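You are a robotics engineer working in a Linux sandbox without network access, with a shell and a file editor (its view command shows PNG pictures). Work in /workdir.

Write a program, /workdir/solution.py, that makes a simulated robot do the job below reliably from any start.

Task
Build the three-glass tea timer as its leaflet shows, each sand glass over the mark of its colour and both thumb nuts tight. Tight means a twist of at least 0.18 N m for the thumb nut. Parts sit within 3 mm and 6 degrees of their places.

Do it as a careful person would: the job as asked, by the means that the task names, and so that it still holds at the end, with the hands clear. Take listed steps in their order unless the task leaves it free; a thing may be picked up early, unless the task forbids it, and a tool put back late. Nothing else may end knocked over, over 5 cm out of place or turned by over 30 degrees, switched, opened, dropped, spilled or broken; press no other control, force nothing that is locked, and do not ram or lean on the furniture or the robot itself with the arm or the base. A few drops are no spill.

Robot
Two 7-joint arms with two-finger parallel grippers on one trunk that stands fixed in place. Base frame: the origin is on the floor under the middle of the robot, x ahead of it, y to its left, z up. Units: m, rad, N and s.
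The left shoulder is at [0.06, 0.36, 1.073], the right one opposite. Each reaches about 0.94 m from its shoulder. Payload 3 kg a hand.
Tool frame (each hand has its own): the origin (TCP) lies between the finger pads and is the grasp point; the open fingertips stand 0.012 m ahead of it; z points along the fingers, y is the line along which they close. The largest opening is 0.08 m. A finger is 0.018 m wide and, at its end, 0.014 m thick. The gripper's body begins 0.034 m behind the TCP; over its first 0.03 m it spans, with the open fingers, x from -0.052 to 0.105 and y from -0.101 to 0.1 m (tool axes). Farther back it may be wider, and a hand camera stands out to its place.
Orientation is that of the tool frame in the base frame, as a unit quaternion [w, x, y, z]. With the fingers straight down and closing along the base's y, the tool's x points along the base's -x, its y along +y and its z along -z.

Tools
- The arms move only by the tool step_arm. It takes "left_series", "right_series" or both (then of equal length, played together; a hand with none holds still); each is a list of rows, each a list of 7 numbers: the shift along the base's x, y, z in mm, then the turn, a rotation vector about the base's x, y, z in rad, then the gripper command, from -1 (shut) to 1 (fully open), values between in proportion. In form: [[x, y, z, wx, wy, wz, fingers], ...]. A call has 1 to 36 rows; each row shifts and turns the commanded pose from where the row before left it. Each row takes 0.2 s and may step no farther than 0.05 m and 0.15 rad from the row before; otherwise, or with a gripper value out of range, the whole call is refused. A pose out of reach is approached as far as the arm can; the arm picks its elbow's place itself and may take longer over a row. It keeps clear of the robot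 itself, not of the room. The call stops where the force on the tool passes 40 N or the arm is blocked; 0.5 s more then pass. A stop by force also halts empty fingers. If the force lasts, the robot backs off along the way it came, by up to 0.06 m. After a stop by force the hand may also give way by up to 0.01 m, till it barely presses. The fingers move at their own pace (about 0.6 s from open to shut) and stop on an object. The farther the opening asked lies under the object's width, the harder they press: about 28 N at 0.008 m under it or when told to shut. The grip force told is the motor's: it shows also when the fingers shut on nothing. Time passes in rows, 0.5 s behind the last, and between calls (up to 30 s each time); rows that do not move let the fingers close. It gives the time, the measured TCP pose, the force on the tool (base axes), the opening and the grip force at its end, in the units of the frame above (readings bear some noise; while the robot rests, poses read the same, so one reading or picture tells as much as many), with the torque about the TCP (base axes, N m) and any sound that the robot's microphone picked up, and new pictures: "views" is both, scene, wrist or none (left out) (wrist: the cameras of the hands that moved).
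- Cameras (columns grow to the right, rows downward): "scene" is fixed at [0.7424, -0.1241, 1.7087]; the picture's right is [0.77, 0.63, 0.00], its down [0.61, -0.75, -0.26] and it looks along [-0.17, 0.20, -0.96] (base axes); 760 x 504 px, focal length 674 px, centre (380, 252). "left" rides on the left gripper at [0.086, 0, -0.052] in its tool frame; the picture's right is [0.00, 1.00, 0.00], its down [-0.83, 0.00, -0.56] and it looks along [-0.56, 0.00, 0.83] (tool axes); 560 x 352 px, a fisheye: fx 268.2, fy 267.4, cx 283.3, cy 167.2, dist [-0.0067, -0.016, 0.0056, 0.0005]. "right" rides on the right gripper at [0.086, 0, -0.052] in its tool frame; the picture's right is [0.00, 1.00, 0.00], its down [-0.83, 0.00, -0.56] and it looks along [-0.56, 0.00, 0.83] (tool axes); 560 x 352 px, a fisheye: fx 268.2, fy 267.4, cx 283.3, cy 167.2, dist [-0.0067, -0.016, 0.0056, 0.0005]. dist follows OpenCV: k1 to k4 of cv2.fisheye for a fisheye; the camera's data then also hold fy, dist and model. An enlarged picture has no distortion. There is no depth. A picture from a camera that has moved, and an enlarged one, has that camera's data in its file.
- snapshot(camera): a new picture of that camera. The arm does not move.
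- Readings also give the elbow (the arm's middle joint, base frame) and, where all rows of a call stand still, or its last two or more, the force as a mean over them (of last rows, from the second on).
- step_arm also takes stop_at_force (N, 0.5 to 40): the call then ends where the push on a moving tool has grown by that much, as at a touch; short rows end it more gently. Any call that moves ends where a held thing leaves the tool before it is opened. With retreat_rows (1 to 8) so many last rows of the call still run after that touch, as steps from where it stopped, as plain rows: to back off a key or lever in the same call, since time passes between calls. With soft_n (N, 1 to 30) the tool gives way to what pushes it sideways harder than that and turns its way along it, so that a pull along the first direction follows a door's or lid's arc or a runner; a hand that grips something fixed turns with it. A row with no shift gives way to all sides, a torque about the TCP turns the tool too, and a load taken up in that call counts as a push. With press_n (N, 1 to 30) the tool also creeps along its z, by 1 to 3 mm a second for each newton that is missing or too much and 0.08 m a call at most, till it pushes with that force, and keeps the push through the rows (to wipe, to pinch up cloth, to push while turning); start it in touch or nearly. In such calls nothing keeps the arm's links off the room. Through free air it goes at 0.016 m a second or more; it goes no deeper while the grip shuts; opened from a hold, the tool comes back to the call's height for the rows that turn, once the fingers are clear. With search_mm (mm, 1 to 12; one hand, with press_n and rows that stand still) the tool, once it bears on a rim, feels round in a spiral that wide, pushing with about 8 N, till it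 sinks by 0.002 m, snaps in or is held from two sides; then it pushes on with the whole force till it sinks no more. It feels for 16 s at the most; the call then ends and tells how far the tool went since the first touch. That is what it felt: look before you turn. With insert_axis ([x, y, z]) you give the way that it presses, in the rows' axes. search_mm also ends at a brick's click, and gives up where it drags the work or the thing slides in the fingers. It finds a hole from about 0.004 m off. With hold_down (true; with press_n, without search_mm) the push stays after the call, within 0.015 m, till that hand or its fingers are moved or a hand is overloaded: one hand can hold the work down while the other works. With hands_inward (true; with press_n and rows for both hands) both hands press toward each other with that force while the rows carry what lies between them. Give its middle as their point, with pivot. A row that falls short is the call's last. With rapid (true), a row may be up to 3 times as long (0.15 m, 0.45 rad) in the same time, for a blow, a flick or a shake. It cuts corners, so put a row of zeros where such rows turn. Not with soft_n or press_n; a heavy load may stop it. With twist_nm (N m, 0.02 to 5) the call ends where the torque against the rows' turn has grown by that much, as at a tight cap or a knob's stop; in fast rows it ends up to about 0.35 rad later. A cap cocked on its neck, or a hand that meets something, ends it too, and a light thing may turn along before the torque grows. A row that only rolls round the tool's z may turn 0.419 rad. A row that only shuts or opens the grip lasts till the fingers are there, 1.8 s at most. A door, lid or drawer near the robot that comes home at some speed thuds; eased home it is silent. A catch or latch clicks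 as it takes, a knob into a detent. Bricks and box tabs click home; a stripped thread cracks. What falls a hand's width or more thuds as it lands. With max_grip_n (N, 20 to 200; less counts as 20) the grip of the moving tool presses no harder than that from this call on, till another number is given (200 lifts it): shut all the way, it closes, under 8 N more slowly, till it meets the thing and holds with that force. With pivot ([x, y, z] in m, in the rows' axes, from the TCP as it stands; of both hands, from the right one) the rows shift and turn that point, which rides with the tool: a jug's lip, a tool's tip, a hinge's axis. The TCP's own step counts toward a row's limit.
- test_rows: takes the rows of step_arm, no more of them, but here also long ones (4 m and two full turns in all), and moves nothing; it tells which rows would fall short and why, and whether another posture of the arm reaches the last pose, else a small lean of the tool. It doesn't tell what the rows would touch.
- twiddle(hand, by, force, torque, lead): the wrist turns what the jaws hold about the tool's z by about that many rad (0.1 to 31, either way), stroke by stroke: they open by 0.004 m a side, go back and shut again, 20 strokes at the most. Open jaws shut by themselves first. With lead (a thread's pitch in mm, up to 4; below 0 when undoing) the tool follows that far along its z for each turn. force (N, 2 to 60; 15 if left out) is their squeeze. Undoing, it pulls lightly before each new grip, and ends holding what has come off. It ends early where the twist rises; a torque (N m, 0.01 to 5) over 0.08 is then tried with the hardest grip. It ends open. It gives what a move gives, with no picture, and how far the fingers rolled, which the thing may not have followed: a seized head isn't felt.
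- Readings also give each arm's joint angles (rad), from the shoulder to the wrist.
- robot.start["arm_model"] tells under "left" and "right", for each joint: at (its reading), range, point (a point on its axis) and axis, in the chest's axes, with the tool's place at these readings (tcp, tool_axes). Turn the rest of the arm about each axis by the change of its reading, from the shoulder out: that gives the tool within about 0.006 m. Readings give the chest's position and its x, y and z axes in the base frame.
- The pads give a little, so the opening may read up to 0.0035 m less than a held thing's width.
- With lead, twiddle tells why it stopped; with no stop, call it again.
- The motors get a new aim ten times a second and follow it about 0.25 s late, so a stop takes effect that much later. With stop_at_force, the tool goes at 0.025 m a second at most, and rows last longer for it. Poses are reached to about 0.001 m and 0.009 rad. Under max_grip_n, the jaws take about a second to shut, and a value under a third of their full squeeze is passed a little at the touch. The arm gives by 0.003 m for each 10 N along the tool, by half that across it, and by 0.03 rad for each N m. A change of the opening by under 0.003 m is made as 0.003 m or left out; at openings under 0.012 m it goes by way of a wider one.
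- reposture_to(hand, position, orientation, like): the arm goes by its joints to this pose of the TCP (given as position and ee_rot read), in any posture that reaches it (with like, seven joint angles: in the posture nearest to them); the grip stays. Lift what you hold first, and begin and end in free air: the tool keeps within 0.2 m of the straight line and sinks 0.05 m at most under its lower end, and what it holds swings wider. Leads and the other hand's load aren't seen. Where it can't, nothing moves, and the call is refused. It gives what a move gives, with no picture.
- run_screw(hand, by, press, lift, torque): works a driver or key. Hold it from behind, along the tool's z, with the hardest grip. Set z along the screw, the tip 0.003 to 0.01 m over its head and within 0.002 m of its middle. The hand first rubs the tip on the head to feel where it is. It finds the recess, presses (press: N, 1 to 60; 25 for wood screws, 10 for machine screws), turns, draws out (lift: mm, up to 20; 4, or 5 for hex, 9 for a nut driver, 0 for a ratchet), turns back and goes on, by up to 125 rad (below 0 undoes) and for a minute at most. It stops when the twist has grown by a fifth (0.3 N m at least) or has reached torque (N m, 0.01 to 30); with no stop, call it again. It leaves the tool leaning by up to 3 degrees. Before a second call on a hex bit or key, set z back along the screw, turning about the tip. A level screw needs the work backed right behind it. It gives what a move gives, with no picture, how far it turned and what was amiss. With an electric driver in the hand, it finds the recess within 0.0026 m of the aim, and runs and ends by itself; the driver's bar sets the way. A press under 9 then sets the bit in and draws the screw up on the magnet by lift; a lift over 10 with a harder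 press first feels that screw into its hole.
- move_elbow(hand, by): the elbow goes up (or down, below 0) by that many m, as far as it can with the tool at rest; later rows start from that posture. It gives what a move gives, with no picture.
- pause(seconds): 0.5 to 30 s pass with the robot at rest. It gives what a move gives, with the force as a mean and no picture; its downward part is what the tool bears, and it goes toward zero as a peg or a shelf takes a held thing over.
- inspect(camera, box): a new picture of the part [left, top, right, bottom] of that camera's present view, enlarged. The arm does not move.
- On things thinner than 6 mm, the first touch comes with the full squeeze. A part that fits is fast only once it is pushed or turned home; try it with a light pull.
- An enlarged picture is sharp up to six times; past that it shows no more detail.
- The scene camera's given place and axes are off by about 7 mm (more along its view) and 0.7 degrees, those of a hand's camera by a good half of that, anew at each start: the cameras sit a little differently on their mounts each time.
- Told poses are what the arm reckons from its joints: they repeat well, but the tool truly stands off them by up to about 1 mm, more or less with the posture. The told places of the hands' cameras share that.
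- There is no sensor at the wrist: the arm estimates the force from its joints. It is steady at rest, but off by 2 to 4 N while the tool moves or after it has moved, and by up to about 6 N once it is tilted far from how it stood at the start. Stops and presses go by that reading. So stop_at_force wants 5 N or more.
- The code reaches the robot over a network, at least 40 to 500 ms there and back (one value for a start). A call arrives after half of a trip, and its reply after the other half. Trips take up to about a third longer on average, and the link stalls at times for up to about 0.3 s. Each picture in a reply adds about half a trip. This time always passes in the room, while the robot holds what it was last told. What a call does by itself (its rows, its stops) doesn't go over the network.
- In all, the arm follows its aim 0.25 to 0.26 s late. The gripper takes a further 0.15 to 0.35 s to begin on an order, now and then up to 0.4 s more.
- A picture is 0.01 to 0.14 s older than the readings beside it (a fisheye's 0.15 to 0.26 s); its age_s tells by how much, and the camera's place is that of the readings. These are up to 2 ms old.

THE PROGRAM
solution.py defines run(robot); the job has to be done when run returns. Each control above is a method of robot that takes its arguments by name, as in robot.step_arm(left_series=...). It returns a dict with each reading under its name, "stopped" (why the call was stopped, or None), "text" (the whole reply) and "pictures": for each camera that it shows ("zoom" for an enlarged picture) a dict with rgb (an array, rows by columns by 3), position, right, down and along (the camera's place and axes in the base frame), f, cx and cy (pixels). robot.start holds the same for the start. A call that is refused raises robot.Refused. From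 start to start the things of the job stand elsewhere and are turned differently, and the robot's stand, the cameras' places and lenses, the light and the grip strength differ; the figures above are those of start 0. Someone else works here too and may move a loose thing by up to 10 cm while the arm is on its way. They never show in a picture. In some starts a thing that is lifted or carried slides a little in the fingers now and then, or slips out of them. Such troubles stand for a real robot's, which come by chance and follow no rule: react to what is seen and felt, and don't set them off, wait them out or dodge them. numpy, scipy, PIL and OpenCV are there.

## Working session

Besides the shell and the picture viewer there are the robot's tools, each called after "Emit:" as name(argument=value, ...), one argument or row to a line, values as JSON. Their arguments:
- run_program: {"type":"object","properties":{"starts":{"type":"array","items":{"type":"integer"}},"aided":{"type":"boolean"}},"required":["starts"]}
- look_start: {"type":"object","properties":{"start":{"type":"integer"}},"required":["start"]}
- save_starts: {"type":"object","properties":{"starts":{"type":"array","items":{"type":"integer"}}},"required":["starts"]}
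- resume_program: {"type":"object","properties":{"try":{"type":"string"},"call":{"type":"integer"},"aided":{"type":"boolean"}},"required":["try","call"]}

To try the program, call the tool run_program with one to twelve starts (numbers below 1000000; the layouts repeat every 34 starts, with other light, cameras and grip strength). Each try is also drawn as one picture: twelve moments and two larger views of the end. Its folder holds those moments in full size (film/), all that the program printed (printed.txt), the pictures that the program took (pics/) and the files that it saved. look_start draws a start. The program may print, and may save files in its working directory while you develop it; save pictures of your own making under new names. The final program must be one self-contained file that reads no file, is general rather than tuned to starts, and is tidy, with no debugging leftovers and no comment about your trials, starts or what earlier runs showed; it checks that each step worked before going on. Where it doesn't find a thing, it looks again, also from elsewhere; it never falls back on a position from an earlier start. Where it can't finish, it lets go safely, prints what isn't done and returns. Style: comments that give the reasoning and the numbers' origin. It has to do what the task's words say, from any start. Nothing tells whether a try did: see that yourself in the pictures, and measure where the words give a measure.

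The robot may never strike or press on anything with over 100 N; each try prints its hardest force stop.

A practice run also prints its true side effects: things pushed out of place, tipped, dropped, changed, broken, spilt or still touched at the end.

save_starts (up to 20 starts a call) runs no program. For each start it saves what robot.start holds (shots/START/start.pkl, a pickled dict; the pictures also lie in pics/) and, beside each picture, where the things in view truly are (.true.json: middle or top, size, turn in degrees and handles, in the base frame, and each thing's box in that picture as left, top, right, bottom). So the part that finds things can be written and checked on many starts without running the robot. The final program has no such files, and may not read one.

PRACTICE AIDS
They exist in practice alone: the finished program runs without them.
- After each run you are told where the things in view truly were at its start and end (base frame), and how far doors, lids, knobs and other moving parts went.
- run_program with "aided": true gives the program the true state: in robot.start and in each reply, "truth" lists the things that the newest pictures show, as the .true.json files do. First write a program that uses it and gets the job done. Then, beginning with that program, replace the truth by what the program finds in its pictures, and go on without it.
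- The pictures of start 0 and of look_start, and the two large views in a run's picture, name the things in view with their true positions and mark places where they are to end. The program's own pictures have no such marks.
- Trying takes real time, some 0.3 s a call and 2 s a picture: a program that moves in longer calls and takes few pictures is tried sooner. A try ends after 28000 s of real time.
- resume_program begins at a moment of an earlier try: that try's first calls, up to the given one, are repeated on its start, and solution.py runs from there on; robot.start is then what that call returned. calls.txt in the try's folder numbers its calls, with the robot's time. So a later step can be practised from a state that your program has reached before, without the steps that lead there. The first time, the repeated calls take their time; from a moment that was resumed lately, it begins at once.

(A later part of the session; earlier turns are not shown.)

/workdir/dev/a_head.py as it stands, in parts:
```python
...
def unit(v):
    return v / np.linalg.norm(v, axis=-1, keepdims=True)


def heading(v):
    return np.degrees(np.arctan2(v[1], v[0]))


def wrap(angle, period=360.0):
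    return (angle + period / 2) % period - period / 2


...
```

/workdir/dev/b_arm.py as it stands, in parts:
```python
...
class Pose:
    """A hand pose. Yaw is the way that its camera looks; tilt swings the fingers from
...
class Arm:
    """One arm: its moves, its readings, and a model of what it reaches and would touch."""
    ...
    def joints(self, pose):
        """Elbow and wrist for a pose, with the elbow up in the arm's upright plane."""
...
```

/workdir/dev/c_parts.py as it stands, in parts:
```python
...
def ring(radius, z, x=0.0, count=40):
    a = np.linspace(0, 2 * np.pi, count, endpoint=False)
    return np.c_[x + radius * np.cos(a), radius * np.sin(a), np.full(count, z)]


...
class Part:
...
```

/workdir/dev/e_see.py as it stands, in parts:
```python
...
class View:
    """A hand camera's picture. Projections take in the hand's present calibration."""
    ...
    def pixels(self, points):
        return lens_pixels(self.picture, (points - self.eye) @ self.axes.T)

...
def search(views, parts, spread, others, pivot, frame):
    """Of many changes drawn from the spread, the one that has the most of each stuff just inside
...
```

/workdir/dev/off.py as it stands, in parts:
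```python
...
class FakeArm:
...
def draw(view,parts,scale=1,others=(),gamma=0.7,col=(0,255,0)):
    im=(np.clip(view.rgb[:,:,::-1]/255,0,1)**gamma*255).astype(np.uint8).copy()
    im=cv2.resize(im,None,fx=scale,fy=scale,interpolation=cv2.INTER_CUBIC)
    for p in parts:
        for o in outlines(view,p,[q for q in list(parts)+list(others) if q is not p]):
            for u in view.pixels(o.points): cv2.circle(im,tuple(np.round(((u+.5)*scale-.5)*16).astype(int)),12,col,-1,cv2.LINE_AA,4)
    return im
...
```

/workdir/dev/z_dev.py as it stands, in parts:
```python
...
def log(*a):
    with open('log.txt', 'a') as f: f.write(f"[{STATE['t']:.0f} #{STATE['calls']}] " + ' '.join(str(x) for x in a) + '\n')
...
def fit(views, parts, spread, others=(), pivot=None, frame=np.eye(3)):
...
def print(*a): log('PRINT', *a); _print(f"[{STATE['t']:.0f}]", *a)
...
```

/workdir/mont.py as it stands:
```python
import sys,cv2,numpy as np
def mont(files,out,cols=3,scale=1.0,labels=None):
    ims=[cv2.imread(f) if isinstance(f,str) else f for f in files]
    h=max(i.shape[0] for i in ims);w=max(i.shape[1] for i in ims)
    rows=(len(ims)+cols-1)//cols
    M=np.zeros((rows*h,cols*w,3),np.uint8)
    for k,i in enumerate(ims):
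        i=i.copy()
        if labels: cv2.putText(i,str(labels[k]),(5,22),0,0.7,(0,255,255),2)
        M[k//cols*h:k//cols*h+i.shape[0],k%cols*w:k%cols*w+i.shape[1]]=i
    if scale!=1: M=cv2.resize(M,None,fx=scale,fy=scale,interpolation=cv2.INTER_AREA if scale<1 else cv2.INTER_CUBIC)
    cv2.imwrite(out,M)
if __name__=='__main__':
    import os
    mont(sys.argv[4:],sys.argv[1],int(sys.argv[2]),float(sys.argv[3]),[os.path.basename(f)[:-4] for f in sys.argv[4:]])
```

View /workdir/tmp/m.png

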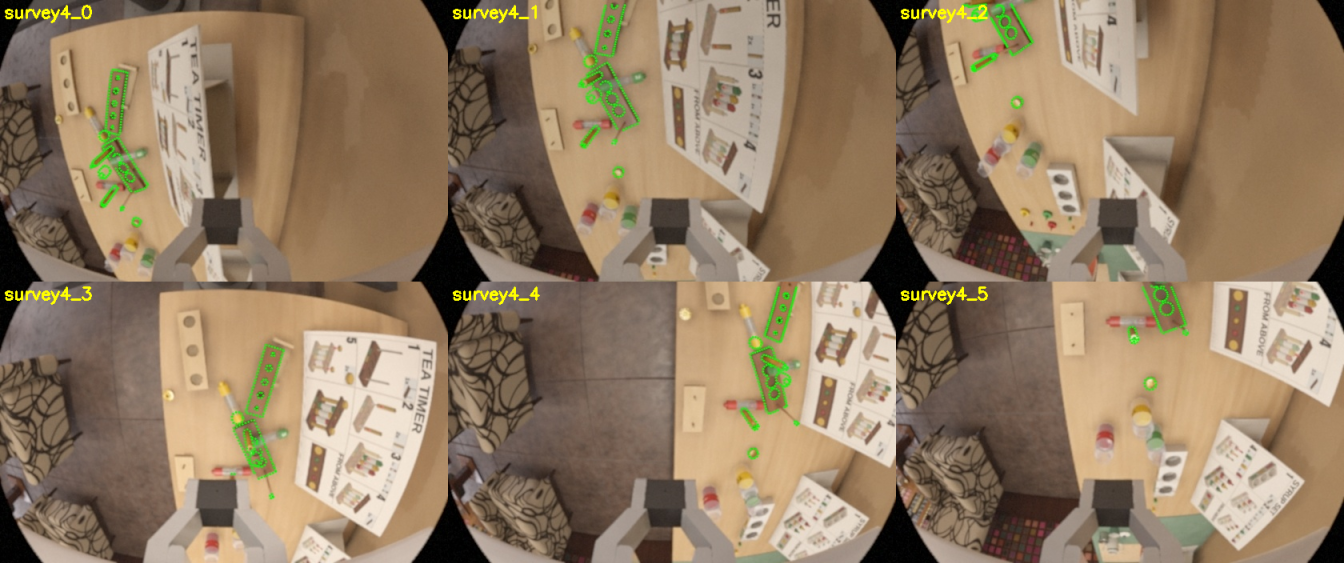

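```bash
cd /workdir && python3 mont.py tmp/m.png 3 0.7 runs/018_start5/fit017.jpg runs/018_start3/fit013.jpg runs/018_start70/fit013.jpg runs/016_start1/fit167.jpg runs/016_start1/fit040.jpg runs/018_start4/fit019.jpg; cat > tmp/k1.py <<'E'
exec(open('/workdir/dev/off.py').read())
import re
class R0:
    def __init__(s,i): s.start=pickle.load(open(f'/workdir/shots/{i}/start.pkl','rb'))
r=R0(0); arms={h:Arm(r,h) for h in('left','right')}
def fk(h,q):
    m=r.start['arm_model'][h]; p=np.array(m['tcp']); R=np.array(m['tool_axes']).T
    for k in range(6,-1,-1):
        T=Rotation.from_rotvec(np.array(m['axis'][k])*(q[k]-m['at'][k])).as_matrix(); c=np.array(m['point'][k]); p=c+T@(p-c); R=T@R
    return p+r.start['chest position'],R
rows=[]
for f in glob.glob('/workdir/runs/018*/log.txt'):
    for l in open(f):
        m=re.search(r'elbow (\w+) \[(.*?)\] \S+ \[(.*?)\] (\S+) \S+ \[(.*?)\]',l)
        if m: rows.append((m[1],np.array(m[2].split(),float),np.array(eval(m[5])),f[-18:-8]))
if __name__=='__main__':
  for h,e,q,f in rows:
    p,R=fk(h,q); a=arms[h]; yaw=heading([R[1,1],-R[0,1]]); tilt=np.degrees(np.arctan2(-R[2,0],-R[2,2])); pose=Pose(p,yaw,tilt)
    el,wr=a.joints(pose)
    if (abs(tilt)>15 and p[2]<1.05) or q[5]<0.3 or (np.linalg.norm(el-e)>0.12 and q[0]>-1): print(f,h,p.round(2),f'{wrap(yaw-heading(p-a.shoulder)):.0f} {tilt:.0f}','dev',(e-el).round(2),np.degrees(q).round())
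E
python3 tmp/k1.py | awk 'NR%2==0' | head -70
```

```text
018_start7 left [0.84 0.06 0.87] 0 20 dev [0.   0.01 0.  ] [19. 59.  4. 61. -5. 40.  3.]
018_start7 left [0.67 0.1  0.95] -15 20 dev [ 0.01  0.02 -0.  ] [  9.  21.  14. 115.   1.  24. -17.]
018_start7 right [ 0.33 -0.38  1.2 ] 4 0 dev [ 0.04  0.15 -0.02] [-37. -58.  20. 143.  17.  93. -25.]
018_start3 left [0.38 0.15 0.83] -0 0 dev [-0. -0. -0.] [ 40.   4.  -6. 160.   1.  16.  -1.]
018_start3 left [0.5  0.16 0.83] 0 12 dev [-0.   -0.01 -0.  ] [ 30.  15.  -4. 147.   9.   6.  -6.]
018_start3 left [0.3  0.06 0.75] -151 -20 dev [ 0.02  0.01 -0.  ] [  29.   23.   14.  147. -124.   14.  -38.]
018_start3 left [0.3  0.06 0.84] -150 -20 dev [ 0.01  0.   -0.  ] [ 32.   3.  10. 158. -89.   7. -72.]
018_start3 left [0.3  0.06 1.03] -151 -20 dev [0.01 0.01 0.  ] [  58.  -36.   -4.  164.  -22.   37. -133.]
018_start3 left [0.69 0.02 1.03] -174 -20 dev [-0.   -0.01 -0.  ] [  33.   21.   -5.  102.   -1.   38. -172.]
018_start3 left [ 0.36 -0.29  1.02] -158 -20 dev [-0.01 -0.   -0.  ] [  70.   23.   -4.  100.   -9.   39. -150.]
018_start3 left [ 0.49 -0.17  1.02] -172 -27 dev [-0.01 -0.01 -0.  ] [  61.   16.  -10.  114.  -18.   25. -158.]
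18_start15 right [ 0.33 -0.38  1.2 ] 4 -0 dev [ 0.03  0.13 -0.02] [-35. -57.  19. 143.  15.  92. -23.]
18_start15 left [0.4  0.17 0.75] 26 0 dev [ 0.01  0.01 -0.  ] [ 25.  22.   2. 154. -11.   4.  35.]
18_start15 right [0.57 0.06 0.87] 160 0 dev [ 0.1  -0.13 -0.06] [  -8.   53.   58.   98.  -52.   59. -131.]
18_start15 right [0.57 0.06 0.87] -180 0 dev [ 0.1  -0.13 -0.07] [ -10.   56.   61.   98.  -55.   62. -150.]
18_start15 right [0.57 0.06 0.86] 180 -0 dev [ 0.1  -0.13 -0.07] [ -10.   56.   60.   98.  -55.   61. -149.]
18_start15 right [0.57 0.06 0.86] -180 0 dev [ 0.1  -0.13 -0.07] [ -10.   56.   60.   98.  -56.   61. -150.]
18_start15 right [0.57 0.06 0.87] 80 0 dev [ 0.08 -0.1  -0.04] [ -2.  46.  48. 100. -42.  53. -55.]
018_start4 right [ 0.33 -0.38  1.2 ] 4 0 dev [ 0.05  0.17 -0.03] [-44. -60.  23. 143.  20.  95. -30.]
018_start4 right [ 0.81 -0.05  0.87] -23 20 dev [-0.05  0.1  -0.05] [-125.  -68.  129.   68.   50.   47.    4.]
018_start4 right [0.72 0.01 0.96] -0 20 dev [-0.06  0.1  -0.04] [-112.  -48.  131.   88.   50.   44.  -26.]
018_start4 right [ 0.88 -0.07  0.88] -180 -38 dev [-0.02  0.06 -0.02] [-143.  -66.  154.   62.   45.   21. -204.]
018_start4 right [0.62 0.08 0.96] 75 -38 dev [-0.09  0.09 -0.09] [-94. -73. 106.  67.  30.  84. -86.]
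18_start34 left [0.42 0.08 0.75] 30 -0 dev [ 0.01  0.02 -0.  ] [ 29.  26.   6. 143. -14.  11.  40.]
18_start34 right [ 0.61 -0.04  0.89] 50 50 dev [ 0.01 -0.03 -0.  ] [   9.   25.   16.  119.   82.   34. -129.]
18_start10 right [ 0.33 -0.38  1.2 ] 4 0 dev [ 0.07  0.19 -0.04] [-48. -61.  25. 142.  23.  96. -33.]
18_start10 right [ 0.31 -0.08  0.88] -30 0 dev [-0.12  0.1  -0.04] [-27. -27.  84. 157.  50.  37.  -5.]
18_start10 right [ 0.33 -0.38  1.2 ] 5 -0 dev [ 0.06  0.17 -0.03] [-45. -59.  24. 142.  20.  95. -31.]
18_start10 left [0.33 0.38 1.2 ] -4 0 dev [ 0.06 -0.18 -0.04] [-46. -61.  25. 142.  22.  95. -32.]
18_start10 right [ 0.3  -0.03  1.15] -65 -14 dev [-0.11  0.18 -0.07] [-25. -47.  54. 125.  41. 101.  28.]
018_start5 right [ 0.33 -0.38  1.2 ] 4 -0 dev [ 0.05  0.17 -0.03] [-43. -59.  23. 143.  20.  95. -29.]
018_start5 right [ 0.33 -0.38  1.2 ] 4 0 dev [ 0.04  0.14 -0.02] [-37. -57.  19. 143.  17.  93. -25.]
018_start5 right [ 0.33 -0.38  1.2 ] 4 1 dev [ 0.05  0.16 -0.03] [-42. -59.  22. 143.  19.  94. -29.]
018_start5 left [0.43 0.14 0.85] 45 28 dev [-0.08 -0.12 -0.03] [-69. -27. 107. 160. -20.  -6.  77.]
018_start5 left [0.42 0.14 0.85] 45 28 dev [-0.08 -0.12 -0.03] [-69. -26. 107. 160. -19.  -4.  76.]
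018_start5 left [0.62 0.09 0.96] -75 20 dev [-0.02 -0.07 -0.01] [-121.  -23.  139.  111.   43.   56. -107.]
18_start13 left [0.33 0.38 1.2 ] -4 -0 dev [ 0.06 -0.18 -0.03] [-46. -61.  24. 143.  21.  96. -31.]
18_start13 right [ 0.36 -0.08  0.87] -30 0 dev [-0.16  0.15 -0.08] [-42. -41.  93. 150.  62.  48. -13.]
18_start13 left [0.33 0.38 1.2 ] -4 0 dev [ 0.07 -0.2  -0.04] [-50. -63.  26. 142.  23.  97. -34.]
18_start13 right [ 0.82 -0.04  0.87] -0 20 dev [-0.04  0.09 -0.04] [-129.  -67.  132.   65.   56.   48.  -23.]
18_start13 right [ 0.38 -0.04  1.13] -70 -15 dev [-0.09  0.18 -0.07] [-41. -43.  62. 122.  46.  96.  33.]
18_start13 left [0.38 0.32 1.13] -18 -15 dev [ 0.01 -0.19 -0.05] [-45. -47.  42. 139.  20.  93. -43.]
018_start6 right [ 0.33 -0.38  1.2 ] 5 0 dev [ 0.05  0.16 -0.03] [-41. -59.  22. 143.  19.  94. -28.]
018_start6 left [0.85 0.13 0.88] -0 20 dev [-0.   -0.01 -0.  ] [20. 56. -5. 68.  7. 37. -3.]
018_start6 right [ 0.38 -0.04  1.13] -70 -15 dev [-0.1   0.22 -0.1 ] [-47. -52.  63. 121.  52. 103.  28.]
018_start6 right [ 0.4  -0.02  0.88] -30 0 dev [-0.16  0.14 -0.08] [-54. -43. 101. 138.  60.  51. -10.]
18_start11 right [ 0.33 -0.38  1.2 ] 4 0 dev [ 0.05  0.17 -0.03] [-43. -59.  23. 143.  20.  94. -29.]
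18_start11 right [ 0.33 -0.08  0.88] -30 -0 dev [-0.14  0.12 -0.06] [-34. -34.  88. 154.  56.  43.  -9.]
18_start11 right [ 0.33 -0.38  1.2 ] 4 1 dev [ 0.06  0.18 -0.03] [-45. -60.  24. 143.  21.  95. -31.]
18_start11 left [0.38 0.32 1.13] -18 -15 dev [ 0.01 -0.21 -0.06] [-49. -51.  45. 139.  22.  94. -46.]
018_start9 right [ 0.33 -0.38  1.2 ] 4 -0 dev [ 0.04  0.13 -0.02] [-35. -57.  19. 143.  16.  93. -24.]
018_start9 left [0.34 0.07 0.75] 18 0 dev [ 0.02  0.01 -0.  ] [ 38.  23.   5. 151. -16.   6.  30.]
018_start9 right [0.68 0.05 0.87] 106 35 dev [ 0.01 -0.01 -0.  ] [  19.   61.   12.   55.   21.   80. -120.]
18_start70 left [0.44 0.05 0.75] 17 0 dev [ 0.01  0.02 -0.  ] [ 31.  29.   6. 136. -12.  15.  26.]
18_start70 left [ 0.58 -0.01  0.87] -180 0 dev [ 0.08  0.11 -0.04] [ -10.   44.   51.  106.  -43.   52. -154.]
18_start70 left [ 0.58 -0.01  0.86] 179 -0 dev [ 0.08  0.12 -0.04] [ -11.   44.   52.  106.  -45.   52. -154.]
18_start70 left [ 0.57 -0.    0.86] 179 0 dev [ 0.08  0.12 -0.04] [ -11.   44.   52.  107.  -44.   52. -154.]
18_start70 left [ 0.57 -0.    0.86] 180 0 dev [ 0.08  0.12 -0.04] [ -12.   45.   52.  107.  -45.   52. -153.]
18_start70 right [ 0.38 -0.04  1.13] -70 -15 dev [-0.1   0.25 -0.14] [-52. -60.  63. 120.  57. 109.  24.]
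18_start70 left [0.41 0.19 1.14] 40 35 dev [-0.1  -0.23 -0.09] [-16. -63.  46. 156.  29.  47.  20.]
```

View /workdir/tmp/m.png

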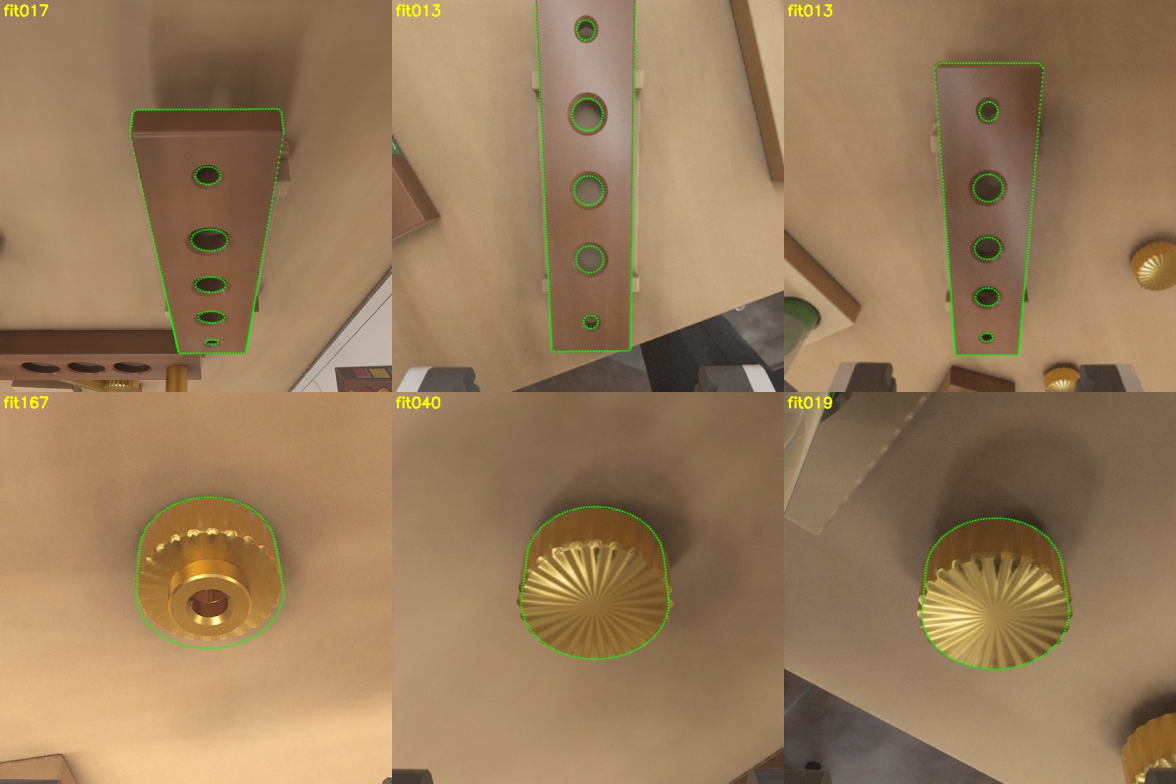

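```bash
cd /workdir && cat > tmp/k2.py <<'E'
exec(open('/workdir/tmp/k1.py').read().replace("__name__=='__main__'","0"))
out=[]
for h,e,q,f in rows:
    p,R=fk(h,q); a=arms[h]; yaw=heading([R[1,1],-R[0,1]]); tilt=np.degrees(np.arctan2(-R[2,0],-R[2,2])); pose=Pose(p,yaw,tilt)
    el,wr=a.joints(pose); ax=unit(wr-a.shoulder); u=el-a.shoulder; u-=ax*(u@ax); v=e-a.shoulder; v-=ax*(v@ax)
    s=1 if h=='right' else -1
    psi=s*np.degrees(np.arctan2(np.cross(u,v)@ax,u@v)); roll=s*(yaw-heading(p-a.shoulder)); roll=-np.degrees(q[6])+wrap(roll+np.degrees(q[6]))
    out.append((roll,psi,np.degrees(q[1]),np.degrees(q[0]),np.linalg.norm(wr-a.shoulder),tilt,p[2],-s*e[1],h=='left',heading(p-a.shoulder)*s))
o=np.array(out); ok=(o[:,2]>0)&(abs(o[:,5])<5)
for lo in range(-120,220,20):
    m=ok&(o[:,0]>=lo)&(o[:,0]<lo+20)
    if m.any(): print(lo,m.sum(),' '.join(f'{x[1]:.0f}({x[4]:.2f})' for x in o[m][::max(1,m.sum()//9)]))
m=(o[:,8]>0); print(o[m][np.argsort(-o[m,7])[:12]].round(2))
E
python3 tmp/k2.py
cat > tmp/n1.py <<'E'
exec(open('/workdir/dev/off.py').read())
def loadfit(f):
    d=pickle.load(open(f,'rb')); a=FakeArm(d['hand']); a.camera_error=d['err']; a.table_colour=d['col']; a.w=d['w']
    pic=dict(d['pic']); pic['rgb']=cv2.imdecode(pic['rgb'],1); return View(a,pic),d
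if __name__=='__main__':
  ims=[]
  for f,flip in (('runs/016_start1/fit167.pkl',1),('runs/016_start1/fit040.pkl',0)):
    v,d=loadfit(f); [p],_=fit([v],[Part(*d['parts'][0])],(3,3,0,0,0,0)); im=draw(v,[],2)
    rings=[(0.0131,0),(0.0131,0.011),(0.0065,0.011),(0.0065,0.016),(0.003,0.016)] if flip else [(0.0131,0.005),(0.0131,0.016),(0.0131,0.0027)]
    c=p.p+([0,0,0] )
    for r,z in rings:
        for u in v.pixels(c+ring(r,z,count=60)): cv2.circle(im,tuple(np.round((u+.5)*2).astype(int)),1,(0,255,0),-1)
    h=im.shape[0]; ims.append(im[h//2-300:h//2+300,h//2-300:h//2+300]); print(p.p,im.shape)
  cv2.imwrite('tmp/m.png',np.hstack(ims))
E
python3 tmp/n1.py
```

```text
-100 40 -4(0.66) -3(0.66) 12(0.57) -4(0.54) -4(0.54) 3(0.61) -2(0.48) -2(0.48) 2(0.57) 2(0.54)
-80 13 2(0.54) 0(0.66) 1(0.62) 3(0.59) -2(0.54) 1(0.59) 2(0.55) 3(0.66) 2(0.53) 2(0.58) -1(0.64) -1(0.48) 4(0.54)
-60 3 19(0.57) 37(0.65) -0(0.64)
-40 33 -2(0.66) 1(0.66) 4(0.51) 2(0.32) 7(0.65) 3(0.36) 3(0.37) 15(0.38) 8(0.65) 3(0.42) 3(0.65)
-20 70 3(0.61) 5(0.49) 2(0.61) 8(0.65) 2(0.61) 1(0.46) 2(0.48) 1(0.49) 4(0.34) 9(0.68)
0 61 4(0.68) -7(0.64) 4(0.51) 1(0.46) 11(0.62) 7(0.64) 25(0.48) 66(0.38) 3(0.61) 7(0.54) 3(0.58)
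20 6 4(0.52) 4(0.52) 6(0.51) 6(0.51) 28(0.66) 28(0.66)
40 9 8(0.63) 38(0.70) 39(0.71) 6(0.48) 9(0.56) 9(0.56) 44(0.70) 7(0.41) 8(0.41)
60 12 20(0.56) 1(0.39) 2(0.48) 3(0.48) 2(0.48) 36(0.57) 36(0.57) 44(0.64) 19(0.60) 21(0.64) 14(0.55) 19(0.61)
80 8 20(0.65) 17(0.60) 18(0.57) 15(0.58) 24(0.64) 23(0.64) 15(0.56) 24(0.54)
100 1 14(0.48)
120 3 20(0.54) 16(0.48) 30(0.54)
140 3 46(0.57) 35(0.64) 20(0.55)
160 13 26(0.64) 20(0.52) 27(0.64) 49(0.57) 49(0.57) 36(0.65) 27(0.59) 28(0.58) 21(0.53) 33(0.60) 15(0.51) 20(0.48) 36(0.55)
180 24 49(0.57) 49(0.57) 50(0.57) 26(0.54) 26(0.54) 27(0.54) 20(0.48) 21(0.48) 22(0.48) 36(0.54) 36(0.54) 37(0.54)
[[  63.34   29.04  -49.9    25.32    0.34   33.22    1.15    0.48    1.      4.06]
 [   0.44   25.16   30.83 -130.41    0.46  -15.11    1.15    0.48    1.     -0.21]
 [   0.21   24.63   30.42 -131.78    0.48    0.3     1.2     0.47    1.     -0.19]
 [   3.94   22.39  -56.49   21.6     0.38    0.36    1.2     0.46    1.     -3.95]
 [ 150.67    2.1   -35.58   57.58    0.27  -19.82    1.03    0.46    1.     51.33]
 [  17.7    15.29  -35.7    35.12    0.4   -14.96    1.13    0.45    1.      7.32]
 [ 150.67    1.79  -33.98   56.89    0.26  -19.84    1.02    0.45    1.     51.34]
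 [ 140.87   -6.89  -31.68   76.6     0.35  -27.06    1.12    0.45    1.     81.9 ]
 [ 140.85   -6.9   -31.51   76.38    0.34  -27.39    1.12    0.45    1.     81.9 ]
 [  21.5    19.35   19.31  -99.92    0.51   -9.24    1.15    0.43    1.     16.57]
 [  -1.03   15.69   14.5  -114.31    0.55    0.05    1.2     0.42    1.      0.96]
 [   4.81   14.64  -53.97   12.32    0.38    0.1     1.2     0.42    1.     -4.66]]
[ 0.6548 -0.0376  0.73  ] (1120, 1120, 3)
[ 0.5785 -0.0162  0.73  ] (1120, 1120, 3)
```

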